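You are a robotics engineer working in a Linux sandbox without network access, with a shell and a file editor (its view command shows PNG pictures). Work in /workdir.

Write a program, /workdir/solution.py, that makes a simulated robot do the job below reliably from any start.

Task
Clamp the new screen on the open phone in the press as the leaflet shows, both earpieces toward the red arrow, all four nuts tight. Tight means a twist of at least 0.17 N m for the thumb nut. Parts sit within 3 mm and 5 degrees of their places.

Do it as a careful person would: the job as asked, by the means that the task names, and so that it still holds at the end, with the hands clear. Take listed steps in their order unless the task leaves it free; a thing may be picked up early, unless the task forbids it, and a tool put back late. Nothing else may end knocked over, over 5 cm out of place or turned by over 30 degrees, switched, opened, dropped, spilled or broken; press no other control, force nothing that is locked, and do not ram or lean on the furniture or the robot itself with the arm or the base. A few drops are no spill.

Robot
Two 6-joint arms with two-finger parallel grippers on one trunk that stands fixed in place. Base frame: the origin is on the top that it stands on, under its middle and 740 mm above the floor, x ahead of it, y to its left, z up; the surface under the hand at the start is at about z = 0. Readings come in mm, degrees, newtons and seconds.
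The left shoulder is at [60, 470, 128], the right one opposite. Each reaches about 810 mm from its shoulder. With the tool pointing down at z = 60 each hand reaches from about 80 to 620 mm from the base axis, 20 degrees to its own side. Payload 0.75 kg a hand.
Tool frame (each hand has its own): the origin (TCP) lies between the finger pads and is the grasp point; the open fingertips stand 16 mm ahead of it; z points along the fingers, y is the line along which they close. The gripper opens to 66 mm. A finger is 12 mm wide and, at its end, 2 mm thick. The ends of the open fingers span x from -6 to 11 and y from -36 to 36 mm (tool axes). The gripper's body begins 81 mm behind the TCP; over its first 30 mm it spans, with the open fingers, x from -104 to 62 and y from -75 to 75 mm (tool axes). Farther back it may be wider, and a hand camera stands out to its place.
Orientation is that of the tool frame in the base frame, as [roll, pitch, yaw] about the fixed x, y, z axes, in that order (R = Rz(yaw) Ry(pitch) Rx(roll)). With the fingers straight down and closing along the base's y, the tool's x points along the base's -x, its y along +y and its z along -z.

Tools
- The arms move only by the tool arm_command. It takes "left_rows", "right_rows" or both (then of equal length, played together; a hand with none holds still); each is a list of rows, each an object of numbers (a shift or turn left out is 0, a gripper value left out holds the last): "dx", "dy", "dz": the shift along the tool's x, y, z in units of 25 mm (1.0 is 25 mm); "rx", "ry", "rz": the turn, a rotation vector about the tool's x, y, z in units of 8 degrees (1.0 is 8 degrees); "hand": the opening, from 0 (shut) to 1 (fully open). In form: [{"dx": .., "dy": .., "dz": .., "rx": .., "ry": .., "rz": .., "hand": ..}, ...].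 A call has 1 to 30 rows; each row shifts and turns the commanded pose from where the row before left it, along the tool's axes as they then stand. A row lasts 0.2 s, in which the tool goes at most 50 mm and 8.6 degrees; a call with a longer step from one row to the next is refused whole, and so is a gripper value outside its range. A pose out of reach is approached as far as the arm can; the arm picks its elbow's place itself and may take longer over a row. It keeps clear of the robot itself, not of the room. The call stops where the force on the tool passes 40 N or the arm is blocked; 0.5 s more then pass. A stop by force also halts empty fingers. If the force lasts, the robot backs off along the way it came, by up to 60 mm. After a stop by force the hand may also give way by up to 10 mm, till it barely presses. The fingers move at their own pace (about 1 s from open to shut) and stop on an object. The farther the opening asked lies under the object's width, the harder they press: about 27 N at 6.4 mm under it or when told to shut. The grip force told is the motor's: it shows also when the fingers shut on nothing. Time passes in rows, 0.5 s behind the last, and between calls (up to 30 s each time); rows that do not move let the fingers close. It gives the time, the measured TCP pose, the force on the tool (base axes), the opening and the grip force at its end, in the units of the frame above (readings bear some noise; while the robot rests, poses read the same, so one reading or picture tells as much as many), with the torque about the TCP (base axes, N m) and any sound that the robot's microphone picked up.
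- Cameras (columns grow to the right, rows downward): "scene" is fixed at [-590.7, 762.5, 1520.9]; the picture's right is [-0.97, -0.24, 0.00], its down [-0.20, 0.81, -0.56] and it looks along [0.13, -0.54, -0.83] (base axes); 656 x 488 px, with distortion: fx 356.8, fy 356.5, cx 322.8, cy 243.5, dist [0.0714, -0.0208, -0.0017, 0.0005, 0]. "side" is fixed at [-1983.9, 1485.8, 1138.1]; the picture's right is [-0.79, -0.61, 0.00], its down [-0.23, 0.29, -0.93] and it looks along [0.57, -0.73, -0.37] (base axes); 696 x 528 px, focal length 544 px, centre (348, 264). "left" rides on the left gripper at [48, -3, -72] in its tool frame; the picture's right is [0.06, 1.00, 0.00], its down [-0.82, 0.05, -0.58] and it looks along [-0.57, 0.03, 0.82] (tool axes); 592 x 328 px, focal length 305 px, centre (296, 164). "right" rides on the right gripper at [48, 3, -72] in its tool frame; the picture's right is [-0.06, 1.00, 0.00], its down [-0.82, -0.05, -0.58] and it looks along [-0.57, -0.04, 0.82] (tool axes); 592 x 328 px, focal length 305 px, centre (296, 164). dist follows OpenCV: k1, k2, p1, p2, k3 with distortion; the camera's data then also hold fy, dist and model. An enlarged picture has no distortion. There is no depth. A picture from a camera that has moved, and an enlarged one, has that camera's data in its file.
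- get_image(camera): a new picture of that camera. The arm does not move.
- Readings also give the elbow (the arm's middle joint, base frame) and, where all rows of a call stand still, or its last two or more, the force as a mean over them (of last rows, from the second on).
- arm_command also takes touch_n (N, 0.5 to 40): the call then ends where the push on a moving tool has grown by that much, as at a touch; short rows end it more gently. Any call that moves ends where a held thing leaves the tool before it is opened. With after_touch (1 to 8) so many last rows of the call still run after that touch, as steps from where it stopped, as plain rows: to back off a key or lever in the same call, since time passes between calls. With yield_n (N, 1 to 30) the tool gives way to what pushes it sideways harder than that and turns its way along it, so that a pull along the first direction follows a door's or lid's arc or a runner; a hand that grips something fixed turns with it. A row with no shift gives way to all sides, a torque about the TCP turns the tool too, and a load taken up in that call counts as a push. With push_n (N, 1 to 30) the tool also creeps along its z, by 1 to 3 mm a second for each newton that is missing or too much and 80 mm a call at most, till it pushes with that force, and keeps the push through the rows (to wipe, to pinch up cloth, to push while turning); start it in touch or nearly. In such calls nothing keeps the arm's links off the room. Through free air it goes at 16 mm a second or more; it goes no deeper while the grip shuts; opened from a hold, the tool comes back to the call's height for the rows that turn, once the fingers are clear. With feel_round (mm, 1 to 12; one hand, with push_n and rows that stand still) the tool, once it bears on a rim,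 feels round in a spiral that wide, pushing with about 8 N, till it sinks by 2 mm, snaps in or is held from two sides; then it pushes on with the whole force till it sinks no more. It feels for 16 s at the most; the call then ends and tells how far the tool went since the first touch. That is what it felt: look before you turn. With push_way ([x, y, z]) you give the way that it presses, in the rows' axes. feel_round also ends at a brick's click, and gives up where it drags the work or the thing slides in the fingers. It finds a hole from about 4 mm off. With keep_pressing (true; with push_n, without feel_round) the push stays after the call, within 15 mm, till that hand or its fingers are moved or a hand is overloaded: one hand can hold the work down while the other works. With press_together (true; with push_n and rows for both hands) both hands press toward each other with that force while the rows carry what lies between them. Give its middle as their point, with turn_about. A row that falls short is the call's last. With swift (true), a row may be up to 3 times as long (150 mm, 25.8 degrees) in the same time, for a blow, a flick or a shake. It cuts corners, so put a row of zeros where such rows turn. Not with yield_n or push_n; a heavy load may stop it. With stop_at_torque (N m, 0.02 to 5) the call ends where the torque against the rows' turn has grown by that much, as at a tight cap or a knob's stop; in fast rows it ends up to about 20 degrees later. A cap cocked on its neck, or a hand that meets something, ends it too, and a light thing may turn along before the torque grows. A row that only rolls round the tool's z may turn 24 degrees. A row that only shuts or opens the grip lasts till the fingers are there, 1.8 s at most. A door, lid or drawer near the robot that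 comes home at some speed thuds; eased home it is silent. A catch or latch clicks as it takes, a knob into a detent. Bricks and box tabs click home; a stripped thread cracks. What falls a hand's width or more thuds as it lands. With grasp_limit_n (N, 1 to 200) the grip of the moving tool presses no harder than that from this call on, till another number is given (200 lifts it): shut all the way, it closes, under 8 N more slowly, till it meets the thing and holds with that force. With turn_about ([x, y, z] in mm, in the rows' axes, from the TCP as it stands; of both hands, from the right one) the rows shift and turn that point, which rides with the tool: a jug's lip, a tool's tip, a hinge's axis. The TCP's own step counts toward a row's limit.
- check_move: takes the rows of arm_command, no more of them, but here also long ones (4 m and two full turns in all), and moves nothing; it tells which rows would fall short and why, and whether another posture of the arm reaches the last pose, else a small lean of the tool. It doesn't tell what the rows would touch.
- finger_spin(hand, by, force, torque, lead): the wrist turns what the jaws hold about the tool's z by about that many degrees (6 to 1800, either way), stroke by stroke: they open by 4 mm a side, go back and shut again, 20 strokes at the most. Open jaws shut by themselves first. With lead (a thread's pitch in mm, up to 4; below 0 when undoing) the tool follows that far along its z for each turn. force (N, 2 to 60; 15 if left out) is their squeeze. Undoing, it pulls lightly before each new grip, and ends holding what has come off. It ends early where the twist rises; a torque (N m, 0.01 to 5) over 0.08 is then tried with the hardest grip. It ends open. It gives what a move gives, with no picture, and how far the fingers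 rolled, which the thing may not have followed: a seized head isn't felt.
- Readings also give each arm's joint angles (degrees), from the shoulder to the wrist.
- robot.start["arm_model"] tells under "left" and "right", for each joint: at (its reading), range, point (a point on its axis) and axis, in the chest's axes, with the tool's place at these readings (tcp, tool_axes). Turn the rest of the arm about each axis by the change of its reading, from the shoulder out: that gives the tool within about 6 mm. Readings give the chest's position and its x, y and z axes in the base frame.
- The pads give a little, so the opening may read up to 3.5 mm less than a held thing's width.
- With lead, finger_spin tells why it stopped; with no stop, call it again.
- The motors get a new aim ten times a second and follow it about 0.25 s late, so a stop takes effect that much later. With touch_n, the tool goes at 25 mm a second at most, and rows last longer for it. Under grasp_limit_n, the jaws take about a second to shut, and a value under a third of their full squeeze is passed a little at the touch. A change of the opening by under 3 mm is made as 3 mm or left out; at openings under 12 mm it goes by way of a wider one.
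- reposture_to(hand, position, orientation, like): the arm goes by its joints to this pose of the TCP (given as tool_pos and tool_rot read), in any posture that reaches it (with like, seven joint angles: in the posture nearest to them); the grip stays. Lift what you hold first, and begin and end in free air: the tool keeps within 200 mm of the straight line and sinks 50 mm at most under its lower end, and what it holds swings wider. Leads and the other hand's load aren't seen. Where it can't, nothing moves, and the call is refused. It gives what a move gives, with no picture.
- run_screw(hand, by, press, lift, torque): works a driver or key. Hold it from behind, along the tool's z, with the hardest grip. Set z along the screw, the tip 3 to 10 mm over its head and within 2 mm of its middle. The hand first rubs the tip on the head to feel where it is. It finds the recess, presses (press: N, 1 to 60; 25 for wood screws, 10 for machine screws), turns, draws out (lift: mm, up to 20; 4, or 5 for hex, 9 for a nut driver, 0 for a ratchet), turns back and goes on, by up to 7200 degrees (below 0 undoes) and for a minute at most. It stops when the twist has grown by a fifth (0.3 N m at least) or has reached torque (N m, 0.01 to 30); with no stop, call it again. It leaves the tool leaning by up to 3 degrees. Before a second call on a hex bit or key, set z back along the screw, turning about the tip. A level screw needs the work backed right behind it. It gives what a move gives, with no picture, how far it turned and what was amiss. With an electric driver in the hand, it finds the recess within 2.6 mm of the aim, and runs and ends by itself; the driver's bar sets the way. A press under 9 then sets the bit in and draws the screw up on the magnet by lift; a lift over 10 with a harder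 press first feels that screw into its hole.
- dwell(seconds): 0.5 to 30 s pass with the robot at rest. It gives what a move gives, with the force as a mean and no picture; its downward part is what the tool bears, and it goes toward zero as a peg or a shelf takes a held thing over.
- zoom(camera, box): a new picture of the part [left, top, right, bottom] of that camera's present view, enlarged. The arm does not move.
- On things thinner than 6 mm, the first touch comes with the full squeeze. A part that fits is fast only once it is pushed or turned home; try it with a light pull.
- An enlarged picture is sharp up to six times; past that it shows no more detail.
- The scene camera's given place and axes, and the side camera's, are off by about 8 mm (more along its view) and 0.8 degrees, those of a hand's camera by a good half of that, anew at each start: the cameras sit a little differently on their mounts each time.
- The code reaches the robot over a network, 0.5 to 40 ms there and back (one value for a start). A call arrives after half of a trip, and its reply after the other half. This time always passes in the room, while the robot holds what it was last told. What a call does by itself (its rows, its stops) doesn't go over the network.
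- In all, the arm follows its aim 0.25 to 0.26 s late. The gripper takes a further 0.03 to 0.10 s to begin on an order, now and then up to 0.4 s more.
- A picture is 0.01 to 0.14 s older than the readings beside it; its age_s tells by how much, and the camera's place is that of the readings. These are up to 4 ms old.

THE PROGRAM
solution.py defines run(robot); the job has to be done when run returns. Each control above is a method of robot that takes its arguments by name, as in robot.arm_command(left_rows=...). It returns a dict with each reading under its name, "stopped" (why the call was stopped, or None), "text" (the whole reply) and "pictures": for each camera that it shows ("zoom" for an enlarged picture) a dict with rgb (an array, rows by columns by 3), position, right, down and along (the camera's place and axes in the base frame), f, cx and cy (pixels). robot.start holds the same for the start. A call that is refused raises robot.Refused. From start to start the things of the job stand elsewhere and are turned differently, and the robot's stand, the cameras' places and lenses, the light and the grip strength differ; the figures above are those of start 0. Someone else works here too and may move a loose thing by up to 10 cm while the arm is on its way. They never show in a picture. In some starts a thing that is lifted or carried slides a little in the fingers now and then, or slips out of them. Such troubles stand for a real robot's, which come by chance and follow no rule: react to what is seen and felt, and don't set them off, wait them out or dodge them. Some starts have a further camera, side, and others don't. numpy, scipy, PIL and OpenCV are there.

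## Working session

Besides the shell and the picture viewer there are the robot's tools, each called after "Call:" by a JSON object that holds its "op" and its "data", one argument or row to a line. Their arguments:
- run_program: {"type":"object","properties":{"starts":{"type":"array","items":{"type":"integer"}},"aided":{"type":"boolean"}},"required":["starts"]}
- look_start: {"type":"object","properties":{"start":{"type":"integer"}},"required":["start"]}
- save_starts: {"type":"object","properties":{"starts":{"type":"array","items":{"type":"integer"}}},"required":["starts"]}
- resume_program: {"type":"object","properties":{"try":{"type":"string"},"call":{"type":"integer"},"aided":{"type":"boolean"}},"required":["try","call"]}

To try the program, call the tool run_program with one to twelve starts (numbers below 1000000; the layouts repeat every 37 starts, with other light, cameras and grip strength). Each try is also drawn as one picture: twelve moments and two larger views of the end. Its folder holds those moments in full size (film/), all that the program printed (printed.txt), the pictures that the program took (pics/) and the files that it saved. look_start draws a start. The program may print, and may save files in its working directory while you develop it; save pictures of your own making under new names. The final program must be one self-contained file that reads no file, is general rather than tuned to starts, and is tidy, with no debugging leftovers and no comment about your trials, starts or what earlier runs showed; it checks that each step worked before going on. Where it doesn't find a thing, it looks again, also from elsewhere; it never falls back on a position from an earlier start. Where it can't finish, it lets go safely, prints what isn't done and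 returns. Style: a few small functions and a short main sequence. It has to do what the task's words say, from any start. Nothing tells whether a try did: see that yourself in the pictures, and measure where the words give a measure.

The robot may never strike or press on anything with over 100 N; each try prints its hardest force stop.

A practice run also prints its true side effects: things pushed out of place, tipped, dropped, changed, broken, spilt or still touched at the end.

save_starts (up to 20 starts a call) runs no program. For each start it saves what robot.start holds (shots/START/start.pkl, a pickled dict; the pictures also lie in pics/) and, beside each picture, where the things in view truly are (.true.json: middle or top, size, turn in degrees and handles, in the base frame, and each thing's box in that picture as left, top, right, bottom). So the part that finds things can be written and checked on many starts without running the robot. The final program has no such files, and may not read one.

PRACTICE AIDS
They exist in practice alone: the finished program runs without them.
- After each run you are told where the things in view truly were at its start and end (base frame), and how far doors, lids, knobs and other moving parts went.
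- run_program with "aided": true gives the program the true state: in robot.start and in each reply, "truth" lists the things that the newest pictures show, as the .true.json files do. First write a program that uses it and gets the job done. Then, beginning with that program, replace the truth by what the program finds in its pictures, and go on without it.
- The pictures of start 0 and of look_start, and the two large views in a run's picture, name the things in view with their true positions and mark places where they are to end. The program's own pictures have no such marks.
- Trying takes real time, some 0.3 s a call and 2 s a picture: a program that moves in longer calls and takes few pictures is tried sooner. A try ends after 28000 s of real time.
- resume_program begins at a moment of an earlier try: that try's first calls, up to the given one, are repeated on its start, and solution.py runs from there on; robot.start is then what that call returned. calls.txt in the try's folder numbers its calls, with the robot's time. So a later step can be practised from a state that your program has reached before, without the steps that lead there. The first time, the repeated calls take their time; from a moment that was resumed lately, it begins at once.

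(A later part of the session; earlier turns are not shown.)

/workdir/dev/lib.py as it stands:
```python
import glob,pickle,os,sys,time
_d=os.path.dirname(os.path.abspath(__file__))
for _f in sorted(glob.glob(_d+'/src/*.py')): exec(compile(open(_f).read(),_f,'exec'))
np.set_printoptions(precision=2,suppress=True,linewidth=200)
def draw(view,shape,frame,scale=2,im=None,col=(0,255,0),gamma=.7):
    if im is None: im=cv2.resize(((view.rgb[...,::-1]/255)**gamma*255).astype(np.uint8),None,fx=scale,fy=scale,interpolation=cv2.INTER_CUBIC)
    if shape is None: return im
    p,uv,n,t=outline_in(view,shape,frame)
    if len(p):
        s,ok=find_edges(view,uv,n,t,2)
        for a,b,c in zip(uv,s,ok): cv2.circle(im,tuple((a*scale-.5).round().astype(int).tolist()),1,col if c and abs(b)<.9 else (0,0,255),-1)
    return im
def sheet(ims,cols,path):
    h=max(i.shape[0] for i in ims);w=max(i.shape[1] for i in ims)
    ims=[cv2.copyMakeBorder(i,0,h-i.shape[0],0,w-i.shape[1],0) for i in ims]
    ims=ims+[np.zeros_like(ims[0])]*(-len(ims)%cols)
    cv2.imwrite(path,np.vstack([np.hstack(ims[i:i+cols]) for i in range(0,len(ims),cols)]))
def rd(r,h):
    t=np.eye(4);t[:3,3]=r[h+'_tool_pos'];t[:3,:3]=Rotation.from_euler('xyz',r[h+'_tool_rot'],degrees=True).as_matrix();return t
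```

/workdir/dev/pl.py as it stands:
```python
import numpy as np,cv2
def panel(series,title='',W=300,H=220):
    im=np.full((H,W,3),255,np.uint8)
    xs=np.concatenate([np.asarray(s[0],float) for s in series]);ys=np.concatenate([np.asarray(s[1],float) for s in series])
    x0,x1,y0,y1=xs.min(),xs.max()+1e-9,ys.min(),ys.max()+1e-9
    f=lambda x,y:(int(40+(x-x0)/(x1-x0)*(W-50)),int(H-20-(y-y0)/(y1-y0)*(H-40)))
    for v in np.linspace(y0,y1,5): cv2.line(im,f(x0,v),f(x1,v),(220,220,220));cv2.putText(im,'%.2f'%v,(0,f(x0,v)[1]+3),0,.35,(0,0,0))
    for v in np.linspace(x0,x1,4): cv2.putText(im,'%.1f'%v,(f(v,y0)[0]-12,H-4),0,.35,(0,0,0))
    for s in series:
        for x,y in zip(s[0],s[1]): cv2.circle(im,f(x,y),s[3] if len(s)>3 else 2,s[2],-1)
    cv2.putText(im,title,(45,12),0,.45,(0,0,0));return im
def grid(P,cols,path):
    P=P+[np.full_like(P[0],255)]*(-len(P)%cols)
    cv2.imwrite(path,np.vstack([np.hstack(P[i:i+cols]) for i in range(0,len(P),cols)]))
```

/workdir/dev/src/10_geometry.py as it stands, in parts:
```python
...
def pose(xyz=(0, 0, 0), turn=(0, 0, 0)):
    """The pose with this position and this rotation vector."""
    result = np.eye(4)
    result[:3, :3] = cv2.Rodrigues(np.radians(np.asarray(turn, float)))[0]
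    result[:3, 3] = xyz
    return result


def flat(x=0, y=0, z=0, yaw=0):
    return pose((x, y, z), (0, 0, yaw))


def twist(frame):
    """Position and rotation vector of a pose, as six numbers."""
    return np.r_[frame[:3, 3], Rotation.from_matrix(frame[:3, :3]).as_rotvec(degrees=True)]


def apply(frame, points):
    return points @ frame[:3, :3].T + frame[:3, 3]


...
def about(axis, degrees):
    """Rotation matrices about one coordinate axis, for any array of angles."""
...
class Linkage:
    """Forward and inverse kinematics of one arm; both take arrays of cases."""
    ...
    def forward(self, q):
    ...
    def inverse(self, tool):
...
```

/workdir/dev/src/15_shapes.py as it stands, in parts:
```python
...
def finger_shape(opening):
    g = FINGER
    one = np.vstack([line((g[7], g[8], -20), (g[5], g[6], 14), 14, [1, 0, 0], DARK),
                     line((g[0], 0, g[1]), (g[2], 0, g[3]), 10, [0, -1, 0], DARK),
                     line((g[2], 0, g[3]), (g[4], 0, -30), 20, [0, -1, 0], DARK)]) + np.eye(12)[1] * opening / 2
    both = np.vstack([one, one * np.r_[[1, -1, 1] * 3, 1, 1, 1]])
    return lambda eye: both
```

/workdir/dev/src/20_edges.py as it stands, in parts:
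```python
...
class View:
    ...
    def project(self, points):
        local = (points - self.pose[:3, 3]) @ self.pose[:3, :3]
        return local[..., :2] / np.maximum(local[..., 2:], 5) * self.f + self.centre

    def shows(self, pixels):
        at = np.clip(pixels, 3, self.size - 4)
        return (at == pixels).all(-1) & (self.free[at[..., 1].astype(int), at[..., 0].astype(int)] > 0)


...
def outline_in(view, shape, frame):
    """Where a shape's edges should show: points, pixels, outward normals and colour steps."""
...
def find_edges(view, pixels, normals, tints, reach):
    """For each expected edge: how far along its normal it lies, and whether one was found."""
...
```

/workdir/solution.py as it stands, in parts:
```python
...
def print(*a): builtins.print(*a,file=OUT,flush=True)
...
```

```bash
cd /workdir/dev; cat > a13.py <<'E'
from lib import *
class A: pass
ALL=pickle.load(open('cal009.pkl','rb'))
NOM={'left':pose((47.6,-2.95,-71.7),(-28.07,-26.46,83.65)),'right':pose((47.6,2.9,-71.7),(-26.9,-28.5,90.2))}
def gr(L,q):
    e=L.upper*np.sin(np.radians(q[1]+L.crank));w=e+L.fore*np.sin(np.radians(q[1]+q[2]));t=L.forward(q);hh=(t[:3,2]*L.hand)@about(2,q[0])[:,0]
    return np.array([0,(.9*e+1.1*w+.3*hh)/1000,(w-e+.3*hh)/300,0,hh/200,0])
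OUT=[]
for flex in(0,1):
  for d in ALL:
    a=d['a'];obs=[]
    for v,f in zip(d['vs'],d['fits']):
        if f.match>.8 and f.count>85:
            C=inv(f.information)+np.diag(np.array([.15,.15,.15,.04,.04,.04])**2)
            obs.append((v.q,inv(v.pose)@f.pose,np.linalg.cholesky(inv(C)).T,gr(a.links,v.q)))
    def res(x,raw=False):
        P=flat(*d['c'],90)@flat(x[12],x[13],0,x[14])@flat(z=x[15]);m=pose(x[6:9],x[9:12])@NOM[d['h']]
        r=[(np.eye(6) if raw else W)@twist(inv(o)@inv(a.links.forward(q+x[:6]+G*x[16:22]*flex)@m)@P) for q,o,W,G in obs]
        if raw:return np.array(r)
        return np.r_[np.ravel(r),x/np.r_[1.5,1.5,1.5,4,4,4,5,5,5,.5,.5,.5,20,20,3,5,[1]*6]]
    z=least_squares(res,np.zeros(22),loss='soft_l1');r=res(z.x,True);sd=np.sqrt(np.diag(inv(z.jac.T@z.jac)))
    print(d['s'],d['h'],len(obs),'off',z.x[:6],'cam',z.x[6:12],'press',z.x[12:16],'flex',z.x[[17,18,20]],'\n       rms',np.sqrt((r**2).mean(0)),'sd',sd[:16],'cost',round(z.cost))
    if not flex: d['mount']=pose(z.x[6:9],z.x[9:12])@NOM[d['h']];d['obs']=obs;d['x']=z.x
pickle.dump(ALL,open('cal009b.pkl','wb'))
E
time python3 a13.py
```

```text
0 right 12 off [-0.34 -0.1  -0.    3.3   0.12 -2.35] cam [ 2.38 -5.6  -4.59  0.59 -0.68 -0.03] press [3.78 2.18 0.79 0.23] flex [0. 0. 0.] 
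       rms [0.24 0.2  0.34 0.14 0.2  0.12] sd [1.23 0.12 0.17 0.06 0.15 0.51 0.25 0.29 0.63 0.09 0.07 0.5  3.31 9.   1.24 1.26] cost 17
0 left 14 off [ 0.24 -0.18  0.22 -1.93  0.42 -0.53] cam [ 1.4   1.97  1.61 -0.26  0.38 -0.01] press [-3.21  2.63 -0.23  2.  ] flex [0. 0. 0.] 
       rms [0.09 0.15 0.24 0.11 0.08 0.07] sd [ 1.15  0.07  0.09  0.03  0.1   0.51  0.16  0.19  0.49  0.05  0.05  0.5   3.06 10.56  1.15  0.92] cost 15
3 right 14 off [ 0.14  0.19 -0.56 -0.13  0.32  0.62] cam [-3.08  2.32  4.14 -0.3   0.45  0.01] press [-0.04 -3.9   0.23  2.92] flex [0. 0. 0.] 
       rms [0.54 0.61 0.58 0.17 0.16 0.23] sd [1.11 0.14 0.22 0.04 0.2  0.56 0.51 0.54 1.74 0.08 0.09 0.5  6.01 9.99 1.14 2.33] cost 81
3 left 14 off [ 0.   -0.01 -0.85 -0.49  0.87 -3.57] cam [ 1.6  -6.12 -0.12 -0.04 -0.28 -0.04] press [-2.42 -2.94 -0.2   5.43] flex [0. 0. 0.] 
       rms [0.8  0.65 0.58 0.28 0.14 0.27] sd [1.15 0.14 0.12 0.04 0.13 0.54 0.24 0.35 0.46 0.08 0.07 0.5  6.18 8.56 1.16 1.32] cost 103
4 right 14 off [-0.39 -0.12  0.42  1.25  1.91  1.48] cam [ 3.11  1.87 -7.59  0.34 -0.04  0.02] press [-0.33  6.93  0.22  0.95] flex [0. 0. 0.] 
       rms [0.2  0.23 0.26 0.1  0.08 0.08] sd [ 1.18  0.1   0.12  0.04  0.12  0.52  0.2   0.22  0.68  0.06  0.06  0.5   4.11 10.64  1.19  1.15] cost 28
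4 left 14 off [ 0.18 -0.24 -0.3   0.41  4.11 -1.27] cam [-4.72 -0.54 -0.64 -0.13  0.57 -0.02] press [0.49 6.43 0.28 3.98] flex [0. 0. 0.] 
       rms [0.25 0.15 0.23 0.21 0.09 0.09] sd [1.2  0.08 0.19 0.05 0.17 0.52 0.12 0.16 0.36 0.06 0.05 0.5  4.17 8.9  1.21 0.95] cost 24
9 right 14 off [ 0.37  0.39  0.6  -2.34 -0.45  0.71] cam [-9.66 -0.23  4.08  0.74  0.27  0.01] press [-4.14 -4.53 -0.4   1.16] flex [0. 0. 0.] 
       rms [0.29 0.25 0.21 0.33 0.08 0.07] sd [1.21 0.14 0.15 0.06 0.14 0.53 0.2  0.23 0.69 0.08 0.07 0.5  3.41 9.74 1.22 1.17] cost 45
9 left 14 off [-0.19  0.08 -0.34  1.6   1.43 -1.34] cam [-1.47  4.51  2.55 -0.07 -0.17 -0.02] press [ 0.74 -2.13  0.32  2.71] flex [0. 0. 0.] 
       rms [0.23 0.22 0.2  0.12 0.13 0.08] sd [1.17 0.1  0.12 0.05 0.1  0.51 0.17 0.18 0.41 0.07 0.06 0.5  3.23 9.69 1.18 0.85] cost 22
13 right 14 off [ 0.01  0.34 -0.23  0.05  0.85 -0.34] cam [ 1.38 -0.57  0.35 -0.04  0.11 -0.01] press [-0.32 -0.5   0.07  0.42] flex [0. 0. 0.] 
       rms [0.61 0.46 0.66 0.16 0.13 0.18] sd [1.15 0.14 0.12 0.05 0.16 0.54 0.16 0.25 0.63 0.08 0.06 0.5  6.13 8.32 1.16 1.71] cost 63
13 left 13 off [ 0.44  0.05  0.08 -3.61 -1.04  4.22] cam [-4.58 -2.17  4.29 -0.01 -0.54  0.05] press [-9.67  0.49 -0.54 -3.08] flex [0. 0. 0.] 
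       rms [1.65 0.87 1.34 0.13 0.22 0.47] sd [ 1.14  0.15  0.13  0.05  0.14  0.53  0.37  0.46  0.83  0.07  0.08  0.5   6.1  10.65  1.15  1.39] cost 153
17 right 12 off [ 0.95  1.01 -0.6  -7.13  2.5   1.19] cam [-3.65 -0.05  3.46  0.26  0.15  0.02] press [-8.85 -8.34 -1.26  0.63] flex [0. 0. 0.] 
       rms [0.21 0.18 0.33 0.13 0.09 0.05] sd [ 1.38  0.16  0.21  0.08  0.15  0.53  0.28  0.2   0.84  0.07  0.09  0.5   3.98 12.21  1.39  1.37] cost 26
17 left 14 off [-0.3   0.65  0.26  2.64 -0.22  1.38] cam [-1.82  0.25  7.27 -0.27  0.34  0.02] press [ 2.35 -5.45  0.18 -2.2 ] flex [0. 0. 0.] 
       rms [0.2  0.19 0.25 0.29 0.09 0.05] sd [1.22 0.09 0.17 0.06 0.18 0.52 0.17 0.2  0.58 0.07 0.06 0.5  3.44 9.02 1.23 1.27] cost 32
0 right 12 off [-0.36 -0.18 -0.15  3.29  0.22 -2.41] cam [ 2.45 -5.59 -4.11  0.61 -0.67 -0.03] press [4.09 2.08 0.85 0.25] flex [0.15 0.03 0.28] 
       rms [0.19 0.2  0.23 0.15 0.18 0.11] sd [1.23 0.39 0.65 0.06 0.19 0.52 0.25 0.29 0.93 0.09 0.07 0.5  3.45 9.04 1.24 1.43] cost 15
0 left 14 off [ 0.24 -0.19  0.43 -1.93  0.44 -0.54] cam [ 1.41  1.94  1.81 -0.26  0.39 -0.01] press [-3.3   2.65 -0.22  1.87] flex [ 0.03 -0.25  0.12] 
       rms [0.09 0.14 0.24 0.11 0.08 0.07] sd [ 1.15  0.19  0.52  0.03  0.11  0.51  0.15  0.2   0.66  0.05  0.05  0.5   3.08 10.57  1.15  1.23] cost 14
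3 right 14 off [ 0.16  1.06 -1.02 -0.14  0.26  0.72] cam [-3.5   2.15  4.16 -0.31  0.42  0.01] press [ 1.84 -5.05  0.15  1.06] flex [-0.53  0.03  0.02] 
       rms [0.49 0.62 0.57 0.18 0.15 0.22] sd [ 1.11  0.5   0.84  0.04  0.19  0.56  0.56  0.5   1.84  0.08  0.09  0.5   6.15 10.09  1.14  2.59] cost 79
3 left 14 off [ 0.    0.26 -0.31 -0.49  0.83 -3.56] cam [ 1.54 -6.07  0.28 -0.02 -0.29 -0.04] press [-2.96 -3.29 -0.21  4.42] flex [-0.21 -0.64  0.14] 
       rms [0.77 0.67 0.59 0.28 0.15 0.27] sd [1.15 0.36 0.73 0.04 0.15 0.54 0.26 0.35 0.7  0.09 0.07 0.5  6.22 8.59 1.16 1.82] cost 102
4 right 14 off [-0.39  0.01  0.28  1.25  1.88  1.49] cam [ 3.12  1.89 -7.52  0.34 -0.06  0.02] press [-0.23  6.91  0.2   0.53] flex [-0.11  0.14 -0.11] 
       rms [0.19 0.24 0.27 0.1  0.08 0.08] sd [ 1.18  0.24  0.56  0.04  0.12  0.52  0.2   0.22  0.84  0.05  0.06  0.5   4.14 10.64  1.19  1.52] cost 27
4 left 14 off [ 0.18  0.1  -0.58  0.4   4.15 -1.26] cam [-4.68 -0.52 -0.45 -0.12  0.53 -0.02] press [-0.18  6.12  0.27  3.42] flex [-0.24  0.06  0.05] 
       rms [0.25 0.15 0.23 0.21 0.08 0.09] sd [1.2  0.23 0.6  0.05 0.16 0.52 0.13 0.17 0.59 0.06 0.05 0.5  4.2  8.91 1.21 1.27] cost 23
9 right 14 off [ 0.37  0.16  0.83 -2.35 -0.43  0.66] cam [-9.65 -0.28  3.92  0.75  0.28  0.01] press [-4.69 -4.48 -0.35  1.87] flex [ 0.15 -0.13 -0.13] 
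       rms [0.29 0.26 0.21 0.33 0.08 0.07] sd [1.21 0.4  0.56 0.06 0.15 0.53 0.2  0.24 0.71 0.08 0.07 0.5  3.5  9.72 1.22 1.49] cost 45
9 left 14 off [-0.2   0.44 -0.1   1.62  1.46 -1.38] cam [-1.47  4.52  3.11 -0.07 -0.16 -0.02] press [-0.11 -2.41  0.36  1.95] flex [-0.28 -0.48  0.23] 
       rms [0.21 0.21 0.19 0.13 0.12 0.07] sd [1.17 0.26 0.47 0.05 0.11 0.51 0.16 0.18 0.54 0.07 0.06 0.5  3.29 9.72 1.18 1.18] cost 20
13 right 14 off [ 0.02  0.28 -0.84  0.04  0.74 -0.35] cam [ 1.33 -0.61  0.04 -0.04  0.13 -0.01] press [-0.58 -0.36  0.06  0.19] flex [ 0.02  0.79 -0.35] 
       rms [0.58 0.45 0.6  0.16 0.15 0.18] sd [1.15 0.28 0.75 0.05 0.21 0.54 0.18 0.24 0.77 0.08 0.07 0.5  6.14 8.33 1.16 2.06] cost 62
13 left 13 off [ 0.44  0.91  0.29 -3.62 -1.09  4.3 ] cam [-4.71 -2.14  5.17 -0.   -0.58  0.05] press [-11.62  -0.5   -0.6   -5.94] flex [-0.47 -0.7   0.5 ] 
       rms [1.62 0.95 1.47 0.13 0.22 0.47] sd [ 1.15  0.41  0.86  0.06  0.14  0.53  0.38  0.52  1.11  0.08  0.09  0.5   6.2  10.75  1.16  2.03] cost 150
17 right 12 off [ 0.95  1.24 -0.58 -7.14  2.49  1.17] cam [-3.63 -0.06  3.44  0.26  0.13  0.02] press [-8.8  -8.4  -1.24  0.58] flex [-0.26 -0.06 -0.14] 
       rms [0.21 0.18 0.3  0.13 0.09 0.05] sd [ 1.38  0.48  0.76  0.09  0.15  0.53  0.29  0.21  0.91  0.08  0.09  0.5   4.01 12.21  1.39  1.75] cost 26
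17 left 14 off [-0.31  0.51  0.72  2.64 -0.08  1.36] cam [-1.88  0.23  7.23 -0.29  0.38  0.02] press [ 2.37 -5.39  0.19 -1.28] flex [ 0.12 -0.56  0.2 ] 
       rms [0.19 0.2  0.25 0.28 0.08 0.04] sd [1.22 0.33 0.55 0.06 0.2  0.52 0.17 0.21 0.85 0.07 0.07 0.5  3.52 9.03 1.23 1.76] cost 31
real	0m24.420s
user	0m23.179s
sys	0m1.153s
```

```bash
cd /workdir/dev; cat > a14.py <<'E'
from lib import *
class A: pass
ALL=pickle.load(open('cal009b.pkl','rb'))
for d in ALL:
    M,L,P,T=pickle.load(open(f'../runs/009_start{d["s"]}/log.pkl','rb'))
    print(d['s'],d['h'],'age',np.mean([p['age_s'] for r,p,h in P if h==d['h']]).round(3),'f',P[0][1]['f'],P[-1][1]['f'])
    if (d['s'],d['h']) not in((3,'left'),(13,'left'),(3,'right')):continue
    x=d['x'];a=d['a'];Pp=flat(*d['c'],90)@flat(x[12],x[13],0,x[14])@flat(z=x[15]);pq=None
    for q,o,W,G in d['obs']:
        print('   ',q.round(0),twist(inv(a.links.forward(q+x[:6])@d['mount']@o)@Pp),'dq',(q-pq).round(0) if pq is not None else '');pq=q
E
python3 a14.py
```

```text
0 right age 0.036 f 305.3 305.3
0 left age 0.032 f 305.3 305.3
3 right age 0.115 f 305.3 305.3
    [ 43.  22.  82.  19.  66. -62.] [-0.2   0.16 -0.23  0.07 -0.16 -0.06] dq 
    [ 58.  17.  92.   4.  51. -10.] [ 0.23  0.09 -0.28  0.2  -0.04  0.03] dq [ 15.  -5.  10. -15. -14.  53.]
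    [ 51.  43.  48.  11.  85. -66.] [-0.09  0.49 -0.34  0.19 -0.17 -0.13] dq [ -7.  26. -45.   7.  34. -57.]
    [66. 30. 71. -6. 72. 33.] [ 0.09 -0.35  0.17 -0.03  0.01  0.14] dq [ 15. -13.  23. -17. -13. 100.]
    [ 73.  27.  70. -12.  79.  60.] [ 0.26 -1.44 -1.42  0.31  0.01  0.33] dq [ 7. -4. -0. -6.  7. 26.]
    [63. 35. 51. -1. 93. 17.] [-1.06  0.28  0.07 -0.04  0.03 -0.16] dq [-10.   8. -20.  11.  15. -43.]
    [ 71.  31.  62. -10.  82.  52.] [-0.74  0.14  0.19  0.33  0.17  0.02] dq [  8.  -4.  12.  -9. -11.  35.]
    [66. 34. 61. -9. 75. 38.] [-0.64  0.33  0.45  0.1   0.05 -0.39] dq [ -5.   3.  -2.   1.  -6. -14.]
    [ 55.  38.  47.   3.  91. -27.] [ 0.21 -0.2  -0.07  0.07 -0.12 -0.42] dq [-11.   3. -14.  12.  15. -65.]
    [64. 15. 83. -4. 72. 19.] [ 0.83 -1.27 -0.69  0.24 -0.01  0.23] dq [  9. -23.  36.  -7. -19.  46.]
    [ 42.  41.  45.  17.  93. -83.] [ 0.6  -0.27 -0.26  0.07 -0.19 -0.29] dq [ -21.   27.  -38.   21.   21. -102.]
    [ 41.  43.  42.  19.  93. -83.] [-0.46  0.29 -0.43  0.16 -0.04  0.05] dq [-1.  2. -3.  1.  0.  0.]
    [ 53.  45.  40.   4.  92. -46.] [-0.36 -0.64  1.2   0.17 -0.46  0.25] dq [ 12.   2.  -3. -15.  -1.  37.]
    [64. 21. 86. -8. 58. 25.] [ 0.6  -0.62 -0.18  0.06 -0.12  0.08] dq [ 11. -24.  46. -12. -34.  71.]
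3 left age 0.115 f 305.3 305.3
    [-54.  32.  62.  -7.  87. -86.] [ 2.87 -0.06  1.18  0.22 -0.07 -0.18] dq 
    [-61.  11.  92.   4.  71. -27.] [ 0.08 -0.9  -0.02  0.11  0.16  0.53] dq [ -6. -21.  30.  11. -17.  59.]
    [-57.  40.  43.  -9. 101. -70.] [ 0.12 -0.03 -0.2   0.16 -0.11 -0.12] dq [  3.  29. -49. -13.  30. -43.]
    [-52.  12.  93.  -3.  68.  18.] [-0.05  0.32 -0.43  0.24 -0.18  0.2 ] dq [  5. -28.  49.   6. -32.  88.]
    [-45.  18.  85.  -7.  72.  48.] [ 0.    1.    0.03 -0.    0.05  0.1 ] dq [ 7.  6. -8. -4.  4. 30.]
    [-42.  39.  44.  -6. 100. 104.] [-0.09  0.64 -0.34  0.09  0.    0.21] dq [  3.  21. -41.   1.  28.  56.]
    [-47.  31.  63.  -1.  88.  78.] [ 0.02  0.03 -0.07  0.47  0.24 -0.38] dq [ -5.  -7.  20.   4. -12. -26.]
    [-50.  45.  45. -14. 100. -56.] [ 0.11  0.01  0.2   0.08 -0.21 -0.59] dq [  -4.   14.  -19.  -12.   12. -135.]
    [-79.  28.  65.  18.  88. -89.] [-0.53 -1.61 -1.72  0.67  0.23  0.  ] dq [-29. -17.  21.  31. -12. -33.]
    [-82.  12.  89.  21.  76. -80.] [-0.46 -0.86  0.05 -0.    0.    0.27] dq [ -3. -16.  24.   3. -12.   9.]
    [-54.  34.  53.  -1. 107.  -5.] [-0.09  0.04 -0.17 -0.22  0.11  0.1 ] dq [ 27.  21. -37. -22.  30.  75.]
    [-72.  21.  83.  18.  70. -69.] [ 0.01  0.08 -0.09  0.35 -0.08 -0.09] dq [-17. -12.  31.  19. -36. -64.]
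    [-63.  34.  53.  21.  93.  92.] [-0.47 -0.08  0.06  0.    0.11 -0.03] dq [  9.  12. -30.   3.  23. 161.]
    [-61.  34.  52.  17.  94.  97.] [-0.06 -0.57  0.03 -0.31 -0.14  0.02] dq [ 2.  0. -2. -3.  0.  5.]
4 right age 0.04 f 305.3 305.3
4 left age 0.039 f 305.3 305.3
9 right age 0.038 f 305.3 305.3
9 left age 0.039 f 305.3 305.3
13 right age 0.111 f 305.3 305.3
13 left age 0.121 f 305.3 305.3
    [-65.  37.  55.   6.  79. -33.] [ 4.82  0.22  0.81  0.06 -0.07  0.31] dq 
    [-38.  31.  67. -24.  76.  74.] [-1.55  1.05 -1.82 -0.07  0.02  0.28] dq [ 27.  -6.  12. -30.  -3. 106.]
    [-70.  18.  73.   7.  81. -39.] [-2.09 -0.92 -1.58  0.02  0.38 -0.87] dq [ -32.  -13.    6.   31.    6. -113.]
    [-77.  38.  57.  21.  80. -75.] [-0.21  1.15 -0.48  0.04 -0.03 -0.04] dq [ -7.  20. -16.  14.  -2. -35.]
    [-83.  40.  40.  18.  96. -76.] [ 0.26 -2.26 -2.09  0.13  0.06  0.06] dq [ -6.   2. -16.  -3.  17.  -1.]
    [-78.  40.  46.  16.  92. -75.] [-0.71  0.57  0.9  -0.12  0.04 -0.18] dq [ 5. -0.  6. -2. -4.  1.]
    [-67.  42.  37.   1. 101. -48.] [ 0.84 -0.34 -0.68 -0.16  0.02  0.06] dq [ 11.   2.  -9. -15.   8.  27.]
    [-46.  35.  50.  -9.  94.  68.] [-1.82  0.91 -2.99  0.37  0.17  0.68] dq [ 21.  -7.  13. -10.  -7. 116.]
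    [-54.  36.  51.  -1.  93.  36.] [ 0.02  0.    0.25  0.04  0.34 -0.5 ] dq [ -8.   1.   1.   7.  -1. -32.]
    [-39.  30.  59. -19.  87.  70.] [ 0.04  0.22 -0.85  0.13  0.19 -0.01] dq [ 16.  -6.   7. -18.  -6.  34.]
    [-43.  21.  78. -17.  72.  55.] [-0.77 -0.06  0.6   0.03  0.32 -0.82] dq [ -5.  -8.  19.   2. -15. -15.]
    [-60.  13.  94.   0.  52.  -2.] [-0.48  0.33 -0.72  0.02  0.18 -0.67] dq [-17.  -8.  17.  17. -20. -58.]
    [-56.  35.  62.  -6.  77.  38.] [ 0.34  0.03  0.5  -0.11  0.4   0.28] dq [  4.  22. -32.  -6.  25.  40.]
17 right age 0.044 f 305.3 305.3
17 left age 0.039 f 305.3 305.3
```

```bash
cd /workdir/dev; cat > a15.py <<'E'
from lib import *
import lib
class A: pass
ALL=[d for d in pickle.load(open('cal009b.pkl','rb'))]
for d in ALL:
    v=d['a'].fv;v.pose=d['mount'];v.free[:]=1;d['y']=np.zeros(6);d['w']=3 if d['s'] in(3,13) else 1
sheet([draw(d['a'].fv,finger_shape(66),np.eye(4),1,gamma=.5) for d in ALL],3,'../pics/m.png')
g=np.array(FINGER,float)
free=[0,1,2,4,5,6,7,8]
for reach in(14,10,6,4,2,2):
    ms=[]
    for d in ALL:
        v=d['a'].fv;lib.FINGER[:]=list(g);F=pose(d['y'][:3],d['y'][3:]);v.free[:]=1
        S=finger_shape(66)(None);uv=v.project(apply(F,S[:,:3]));seen=v.shows(uv)
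        p,uv,n,t=outline_in(v,finger_shape(66),F);s,ok=find_edges(v,uv,n,t,reach)
        ms.append((np.where(seen)[0][ok],(uv+n*s[:,None])[ok],n[ok]))
    def res(x):
        gg=g.copy();gg[free]=x[:8];gg[3]=gg[1];lib.FINGER[:]=list(gg);S=finger_shape(66)(None);r=[]
        for k,(d,(i,p,n)) in enumerate(zip(ALL,ms)):
            y=x[8+6*k:14+6*k];e=((d['a'].fv.project(apply(pose(y[:3],y[3:]),S[i,:3]))-p)*n).sum(1);c=reach/6
            r+=[np.sign(e)*c*np.sqrt(np.log1p((e/c)**2))/.3,y/np.array([.25,.25,.6,.08,.08,.5])/d['w']]
        return np.concatenate(r)
    z=least_squares(res,np.r_[g[free],np.ravel([d['y'] for d in ALL])]);g[free]=z.x[:8];g[3]=g[1]
    for k,d in enumerate(ALL):d['y']=z.x[8+6*k:14+6*k]
    print(g,np.median(abs(z.fun))*.3,np.sqrt(np.diag(inv(z.jac.T@z.jac)))[:8])
lib.FINGER[:]=list(g)
for d in ALL:print(d['s'],d['h'],d['y'])
sheet([draw(d['a'].fv,finger_shape(66),pose(d['y'][:3],d['y'][3:]),1,gamma=.5) for d in ALL],3,'../pics/m.png')
E
python3 a15.py
```

```text
[20.9  15.82 -0.53 15.82 -7.77  9.78 -2.21 17.61  8.72] 0.2557048065351055 [2.44 0.21 0.09 0.14 0.13 0.42 0.14 0.41]
[-138.5    16.42   -1.7    16.42   -9.74    9.89   -1.36   17.74    9.95] 0.10693794913720951 [37.05  0.21  0.09  0.09  0.14  0.39  0.15  0.42]
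[-58216.29    416.02     67.01    416.02     -9.7      11.04     -5.56     19.01      5.18] 0.0667245790520071 [24407.65   166.07    28.57     0.1      0.17     0.52     0.17     0.5 ]Traceback (most recent call last):
  File "/workdir/dev/a15.py", line 25, in <module>
    print(g,np.median(abs(z.fun))*.3,np.sqrt(np.diag(inv(z.jac.T@z.jac)))[:8])
                                                     ~~~^^^^^^^^^^^^^^^
    ainv = _umath_linalg.inv(a, signature=signature)
    raise LinAlgError("Singular matrix")
numpy.linalg.LinAlgError: Singular matrix
```

View /workdir/pics/m.png

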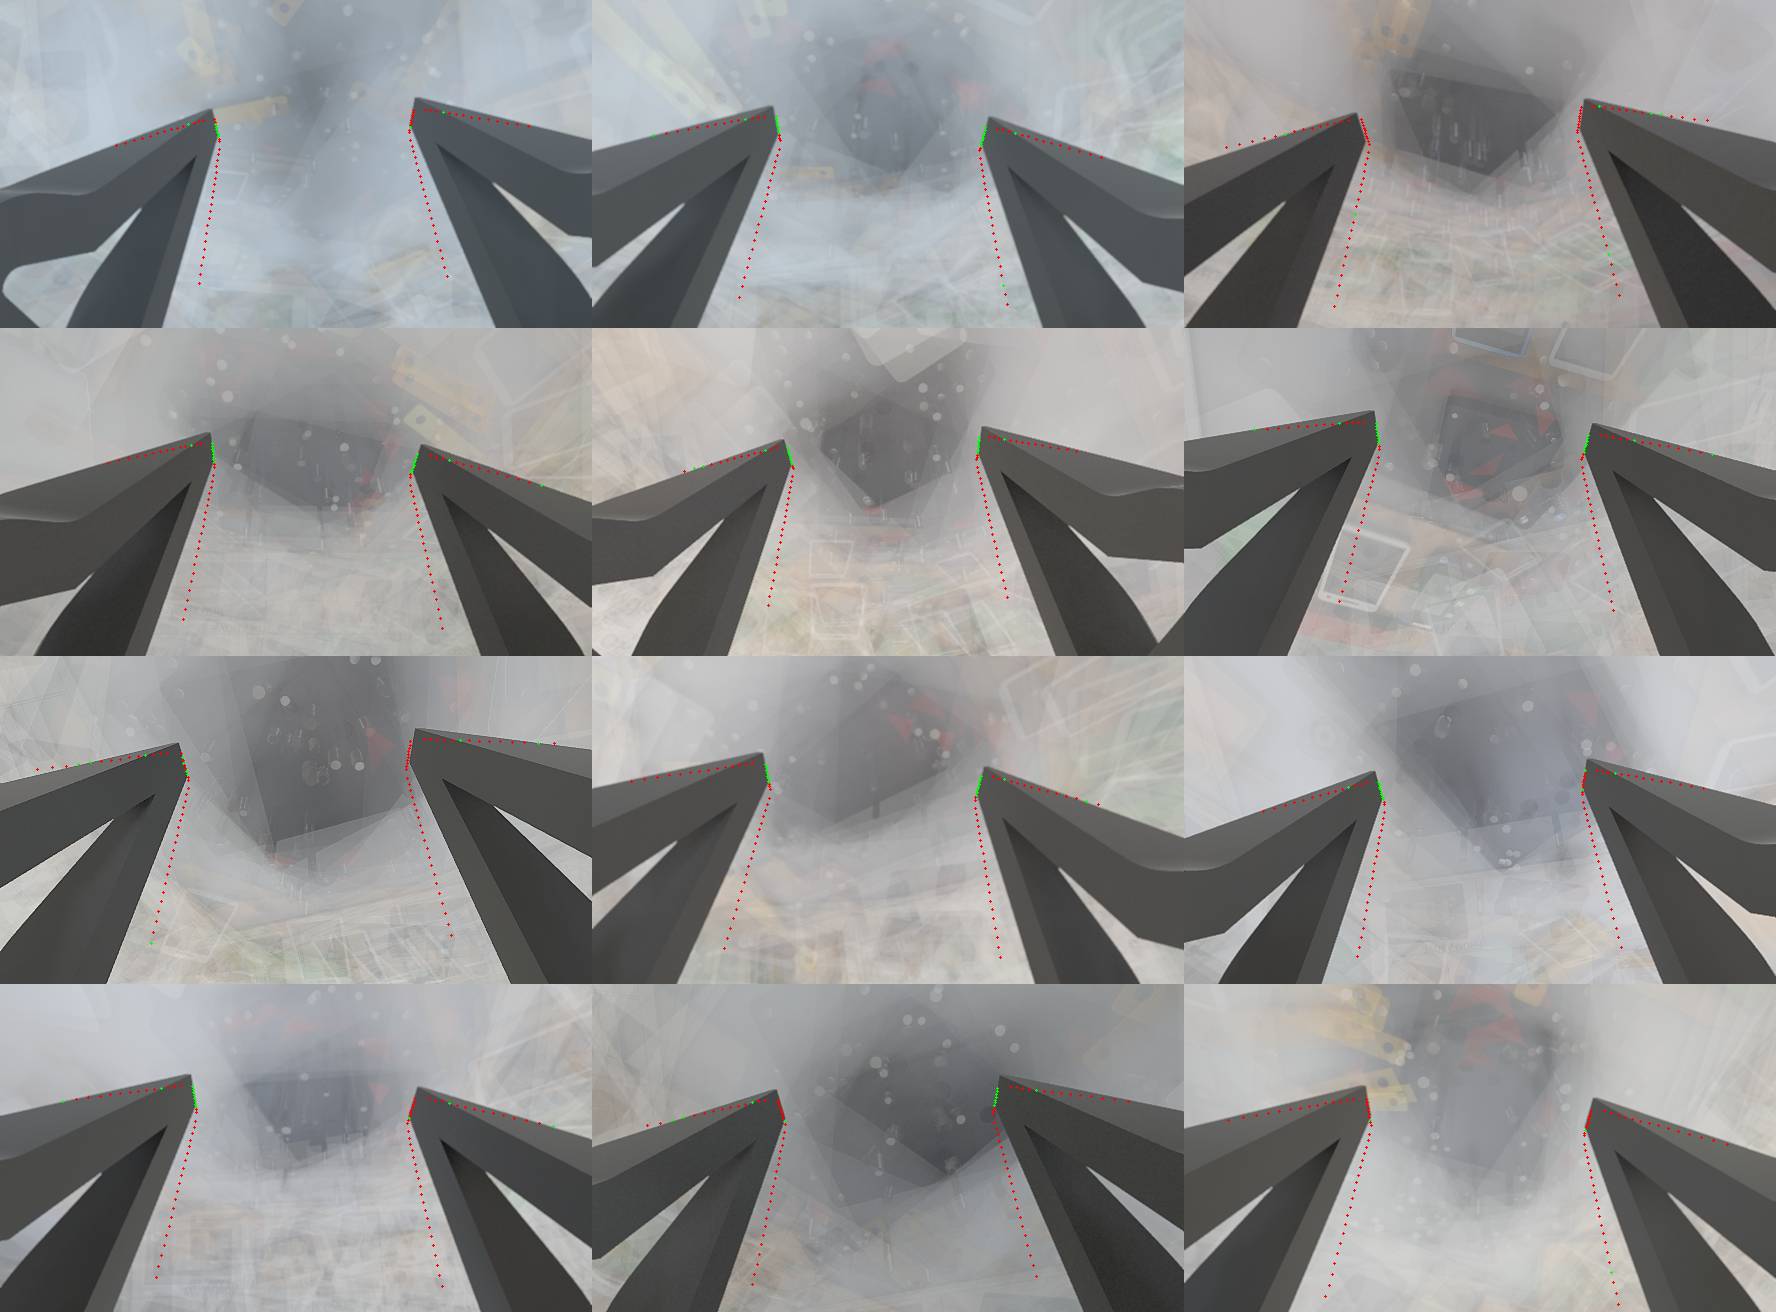

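```bash
cd /workdir/dev; sed -i 's/^g=np.array(FINGER,float)/g=np.array([7.5,16.2,-1.7,16.2,-9.7,9.9,-1.4,17.7,10.])/; s/^free=.*/free=[1,2,4,5,6,7,8]/; s/x\[:8\]/x[:7]/g; s/8+6\*k:14+6\*k/7+6*k:13+6*k/g; s/\[:8\])$/[:7])/; s/in(14,10,6,4,2,2)/in(6,4,2,2,2)/' a15.py; python3 a15.py
```

```text
[ 7.5  16.71 -1.74 16.71 -9.81  9.81 -0.64 17.63 10.68] 0.10048170190270575 [0.21 0.09 0.1  0.13 0.28 0.12 0.25]
[ 7.5  16.42 -1.74 16.42 -9.77  9.69 -0.48 17.39 11.15] 0.08714424216876383 [0.21 0.09 0.1  0.14 0.36 0.13 0.32]
[ 7.5  16.42 -1.76 16.42 -9.77  9.68 -0.43 17.1  12.2 ] 0.08008449225269956 [0.21 0.09 0.1  0.14 0.4  0.14 0.37]
[ 7.5  16.44 -1.76 16.44 -9.77  9.68 -0.41 17.11 12.2 ] 0.07949978742985199 [0.21 0.09 0.1  0.14 0.4  0.14 0.38]
[ 7.5  16.44 -1.76 16.44 -9.77  9.68 -0.39 17.1  12.22] 0.0793829314804388 [0.21 0.09 0.1  0.14 0.4  0.14 0.38]
0 right [ 0.23 -0.14  0.66 -0.06 -0.11 -0.18]
0 left [ 0.27 -0.18 -0.35  0.01 -0.16 -0.27]
3 right [-0.64  0.14 -1.49  0.45  0.19  0.03]
3 left [ 0.12 -0.5  -0.08 -1.08 -0.28 -0.47]
4 right [ 0.24  0.14 -0.79  0.16 -0.08 -0.64]
4 left [ 0.09 -0.11 -0.16 -0.26  0.1  -0.06]
9 right [-0.37  0.58 -0.84  0.16  0.22 -0.31]
9 left [-0.01  0.09 -0.18  0.21 -0.03  0.54]
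13 right [ 0.23 -0.02  0.04  0.21 -0.25  0.03]
13 left [-0.35 -0.41  0.73 -0.53  0.15 -0.27]
17 right [-0.37  0.46  0.51  0.24  0.09 -0.45]
17 left [-0.01 -0.22  1.3  -0.22  0.01 -0.11]
```

```bash
cd /workdir/dev; sed -i 's/^FINGER = .*/FINGER = [7.5, 16.4, -1.76, 16.4, -9.77, 9.68, -.39, 17.1, 12.22]/' src/15_shapes.py
cat > src/30_arm.py <<'E'


# ---------------------------------------------------------------- moving an arm

def tool_pose(readings, side):
    turn = Rotation.from_euler('xyz', readings[side + '_tool_rot'], degrees=True)
    return pose(readings[side + '_tool_pos'], turn.as_rotvec(degrees=True))


def camera_pose(picture):
    turn = Rotation.from_matrix(np.transpose([picture['right'], picture['down'], picture['along']]))
    return pose(picture['position'], turn.as_rotvec(degrees=True))


class Arm:
    """One arm.  Poses are true ones; q and aim are joint angles as the motors count them."""

    def __init__(self, robot, side):
        start = robot.start
        self.robot, self.side = robot, side
        self.links = Linkage(start['arm_model'][side], np.array(start['chest position']))
        self.stated_mount = inv(tool_pose(start, side)) @ camera_pose(start['pictures'][side])
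        self.mount, self.offsets = self.stated_mount, np.zeros(6)
        self.read(start)
        self.aim = self.q

    def read(self, reply):
        self.reply = reply
        self.q = self.links.inverse(tool_pose(reply, self.side))
        self.opening = reply[self.side + '_opening']

    @property
    def tool(self):
        return self.links.forward(self.q + self.offsets)

    def sync(self, aim):
        goal = self.links.forward(aim)
        turn = Rotation.from_matrix(goal[:3, :3]).as_euler('xyz', degrees=True)
        self.read(self.robot.reposture_to(hand=self.side, position=goal[:3, 3].tolist(), orientation=turn.tolist(),
                                          like=list(self.reply[self.side + '_joint angles'])))
        self.aim = aim

    def send(self, aims, opening=None, **options):
        frames = self.links.forward(np.array([self.aim, *aims]))
        steps = [twist(inv(a) @ b) / [25, 25, 25, 8, 8, 8] for a, b in zip(frames, frames[1:])]
        rows = [dict(zip(('dx', 'dy', 'dz', 'rx', 'ry', 'rz'), step.tolist())) for step in steps]
        if opening is not None:
            rows[0]['hand'] = float(np.clip(opening / 66, 0, 1))
        for first in range(0, len(rows), 30):
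            self.read(self.robot.arm_command(**{self.side + '_rows': rows[first:first + 30]}, **options))
        self.aim = aims[-1]
E
cat > build.sh <<'E'
#!/bin/bash
# usage: build.sh [experiment.py]
cd /workdir/dev; cat src/*.py $1 > ../solution.py; python3 -m py_compile ../solution.py && wc -l ../solution.py
E
chmod +x build.sh
cat > e1.py <<'E'

import pickle
def run(robot):
    a=Arm(robot,'right');rng=np.random.default_rng(1);L=[]
    D=pose(turn=(0,180,0))
    def go(q,n=None,still=0):
        n=n or int(np.ceil(abs(q-a.aim).max()/3.5))
        a.send(list(np.linspace(a.aim,q,n+1)[1:])+[q]*still)
    q0=a.links.inverse(flat(330,-120,160,60)@D);a.sync(q0)
    S=[]
    for P in(flat(400,-400,200,0),flat(330,-120,160,60),flat(330,-120,120,150),flat(330,-120,160,150),flat(330,-120,160,60)):
        go(a.links.inverse(P@D));s=[(a.reply['clock'],a.q-a.aim)]
        for k in range(4): a.read(robot.dwell(seconds=.5));s.append((a.reply['clock'],a.q-a.aim))
        S.append(s)
    for j in(0,1,2,3,4,5):
        for k in range(24):
            q=a.aim.copy();q[j]=q0[j]+rng.uniform(-1,1)*[.5,2,1.2,.8,.8,.8][j];p=a.q;go(q,1,0);q1=a.q;a.read(robot.dwell(seconds=.5));L.append((j,p,q,q1,a.q))
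    R=[]
    for j in(0,4,2):
        for k in range(24):
            q=a.aim.copy();q[j]+=.06;go(q,1,0);R.append((j,q,a.q))
    pickle.dump((S,L,R),open('log.pkl','wb'))
E
./build.sh e1.py
```

```text
388 ../solution.py
```

Call:
{"op": "run_program", "data": {
  "starts": [3,4],
  "aided": true
}}

```text
start 3: the program ran to its end; ended at 348 s after 386 calls; force stops 0; side effects: none; picture: runs/010_start3/film.png
truly, at the start (base frame, mm): press bed middle [408.0, 374.0, 18.0], turned 0.0 degrees; open phone middle [330.0, 264.0, 18.0], turned -90.0 degrees; new screen middle [408.0, 264.0, 15.0], turned -90.0 degrees; press pad middle [486.0, 264.0, 18.0], turned -90.0 degrees; pressure plate middle [185.0, 43.0, 4.0], turned -106.0 degrees; guide pin middle [498.0, -124.0, 26.0], turned 90.0 degrees; guide pin middle [498.0, -162.0, 26.0], turned 90.0 degrees; guide pin middle [498.0, -200.0, 26.0], turned 90.0 degrees; guide pin middle [498.0, -238.0, 26.0], turned 90.0 degrees; clamp bar middle [242.0, -295.0, 5.0], turned -175.0 degrees; clamp bar middle [445.0, -34.0, 5.0], turned 5.0 degrees; thumb nut middle [323.0, -220.0, 7.0], turned 130.0 degrees; thumb nut middle [428.0, -286.0, 7.0], turned 32.0 degrees; thumb nut middle [480.0, -332.0, 7.0], turned -125.0 degrees; thumb nut middle [194.0, 54.0, 15.0], turned 166.0 degrees; leaflet middle [633.0, 66.0, 133.0], turned -90.0 degrees
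truly, at the end (base frame, mm): press bed middle [408.0, 374.0, 18.0], turned 0.0 degrees; open phone middle [330.0, 264.0, 18.0], turned -90.0 degrees; new screen middle [408.0, 264.0, 15.0], turned -90.0 degrees; press pad middle [486.0, 264.0, 18.0], turned -90.0 degrees; pressure plate middle [185.0, 43.0, 4.0], turned -106.0 degrees; guide pin middle [498.0, -124.0, 26.0], turned 90.0 degrees; guide pin middle [498.0, -162.0, 26.0], turned 90.0 degrees; guide pin middle [498.0, -200.0, 26.0], turned 90.0 degrees; guide pin middle [498.0, -238.0, 26.0], turned 90.0 degrees; clamp bar middle [242.0, -295.0, 5.0], turned -175.0 degrees; clamp bar middle [445.0, -34.0, 5.0], turned 5.0 degrees; thumb nut middle [323.0, -220.0, 7.0], turned 130.0 degrees; thumb nut middle [428.0, -286.0, 7.0], turned 32.0 degrees; thumb nut middle [480.0, -332.0, 7.0], turned -125.0 degrees; thumb nut middle [194.0, 54.0, 15.0], turned 166.0 degrees; leaflet middle [633.0, 66.0, 133.0], turned -90.0 degrees

start 4: the program ran to its end; ended at 340 s after 386 calls; force stops 0; side effects: none; picture: runs/010_start4/film.png
truly, at the start (base frame, mm): press bed middle [308.0, 374.0, 18.0], turned 0.0 degrees; open phone middle [230.0, 264.0, 18.0], turned -90.0 degrees; new screen middle [308.0, 264.0, 15.0], turned -90.0 degrees; press pad middle [386.0, 264.0, 18.0], turned -90.0 degrees; pressure plate middle [219.0, -127.0, 4.0], turned -85.0 degrees; guide pin middle [398.0, -124.0, 26.0], turned 90.0 degrees; guide pin middle [398.0, -162.0, 26.0], turned 90.0 degrees; guide pin middle [398.0, -200.0, 26.0], turned 90.0 degrees; guide pin middle [398.0, -238.0, 26.0], turned 90.0 degrees; clamp bar middle [167.0, -313.0, 5.0], turned -7.0 degrees;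 clamp bar middle [447.0, -311.0, 5.0], turned -46.0 degrees; thumb nut middle [103.0, -91.0, 7.0], turned 25.0 degrees; thumb nut middle [344.0, 70.0, 7.0], turned -26.0 degrees; thumb nut middle [130.0, -207.0, 7.0], turned -160.0 degrees; thumb nut middle [302.0, -322.0, 7.0], turned 173.0 degrees; leaflet middle [531.0, 56.0, 133.0], turned -89.0 degrees
truly, at the end (base frame, mm): press bed middle [308.0, 374.0, 18.0], turned 0.0 degrees; open phone middle [230.0, 264.0, 18.0], turned -90.0 degrees; new screen middle [308.0, 264.0, 15.0], turned -90.0 degrees; press pad middle [386.0, 264.0, 18.0], turned -90.0 degrees; pressure plate middle [219.0, -127.0, 4.0], turned -85.0 degrees; guide pin middle [398.0, -124.0, 26.0], turned 90.0 degrees; guide pin middle [398.0, -162.0, 26.0], turned 90.0 degrees; guide pin middle [398.0, -200.0, 26.0], turned 90.0 degrees; guide pin middle [398.0, -238.0, 26.0], turned 90.0 degrees; clamp bar middle [167.0, -313.0, 5.0], turned -7.0 degrees; clamp bar middle [447.0, -311.0, 5.0], turned -46.0 degrees; thumb nut middle [103.0, -91.0, 7.0], turned 25.0 degrees; thumb nut middle [344.0, 70.0, 7.0], turned -26.0 degrees; thumb nut middle [130.0, -207.0, 7.0], turned -160.0 degrees; leaflet middle [531.0, 56.0, 133.0], turned -89.0 degrees
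```

```bash
cd /workdir/dev; cat > a16.py <<'E'
from lib import *
from pl import *
PP=[]
for s in(3,4):
    S,L,R=pickle.load(open(f'../runs/010_start{s}/log.pkl','rb'))
    if s==3:
      for m in S:
        for t,e in m[:4]:print(t,e)
        print()
    for j in range(6):
        l=[x for x in L if x[0]==j]
        PP.append(panel([([x[2][j]-x[1][j] for x in l],[x[2][j]-x[3][j] for x in l],(0,0,255),3),([x[2][j]-x[1][j] for x in l],[x[2][j]-x[4][j] for x in l],(255,0,0),2)],f'{s} j{j+1}'))
        print(s,j,'others moved rms',np.sqrt(np.mean([(x[4]-x[1])**2 for x in l],0)))
    for j in(0,4,2):
        l=[x for x in R if x[0]==j];PP.append(panel([([x[1][j]-l[0][1][j] for x in l],[x[2][j]-l[0][1][j] for x in l],(0,0,255),3)],f'ramp j{j+1}'))
        PP.append(panel([([x[1][j]-l[0][1][j] for x in l],[x[2][k]-l[0][2][k] for x in l],c,2) for k,c in enumerate([(0,0,255),(255,0,0),(0,150,0),(0,150,255),(200,0,200),(0,0,0)]) if k!=j],f'others'))
grid(PP,6,'../pics/fr.png')
E
python3 a16.py
```

```text
4.6 [ 0.36  1.93 -0.09 -0.07 -0.19  0.06]
5.6 [ 0.39  1.8   0.03 -0.16 -0.16  0.4 ]
6.6 [ 0.4   1.76  0.07 -0.16 -0.17  0.41]
7.6 [ 0.38  1.74  0.1  -0.16 -0.17  0.39]

11.6 [-0.52  0.2   1.11  0.05 -0.2  -0.02]
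12.6 [-0.39  0.2   1.11  0.08 -0.39 -0.1 ]
13.6 [-0.38  0.26  1.01  0.08 -0.35 -0.09]
14.7 [-0.38  0.23  1.03  0.09 -0.44 -0.09]

21.4 [-0.08  0.37 -0.61  0.15  0.66  0.29]
22.4 [-0.08  0.42 -0.59  0.14  0.7   0.19]
23.5 [-0.09  0.38 -0.46  0.14  0.6   0.18]
24.5 [-0.08  0.44 -0.47  0.12  0.65  0.19]

26.6 [-0.06  2.04  0.11  0.17  0.39  0.2 ]
27.7 [-0.06  1.93  0.11  0.19  0.41  0.21]
28.7 [-0.02  1.94  0.02  0.09  0.47  0.26]
29.7 [-0.03  1.91  0.04  0.1   0.38  0.24]

36.5 [-0.02  1.69  0.1   0.11  0.35 -0.23]
37.5 [-0.02  1.69  0.1   0.11  0.35 -0.23]
38.5 [-0.02  1.65  0.13  0.11  0.35 -0.23]
39.6 [-0.02  1.65  0.13  0.11  0.35 -0.23]

3 0 others moved rms [0.26 0.05 0.09 0.1  0.09 0.11]
3 1 others moved rms [0.04 0.58 0.09 0.09 0.11 0.07]
3 2 others moved rms [0.03 0.04 0.66 0.11 0.08 0.04]
3 3 others moved rms [0.03 0.05 0.09 0.54 0.08 0.1 ]
3 4 others moved rms [0.03 0.04 0.06 0.09 0.31 0.03]
3 5 others moved rms [0.01 0.02 0.05 0.06 0.1  0.27]
4 0 others moved rms [0.28 0.04 0.06 0.02 0.06 0.08]
4 1 others moved rms [0.04 0.5  0.08 0.07 0.15 0.04]
4 2 others moved rms [0.05 0.03 0.53 0.06 0.11 0.05]
4 3 others moved rms [0.03 0.04 0.08 0.55 0.12 0.07]
4 4 others moved rms [0.03 0.04 0.09 0.09 0.33 0.04]
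4 5 others moved rms [0.02 0.03 0.05 0.09 0.08 0.38]
```

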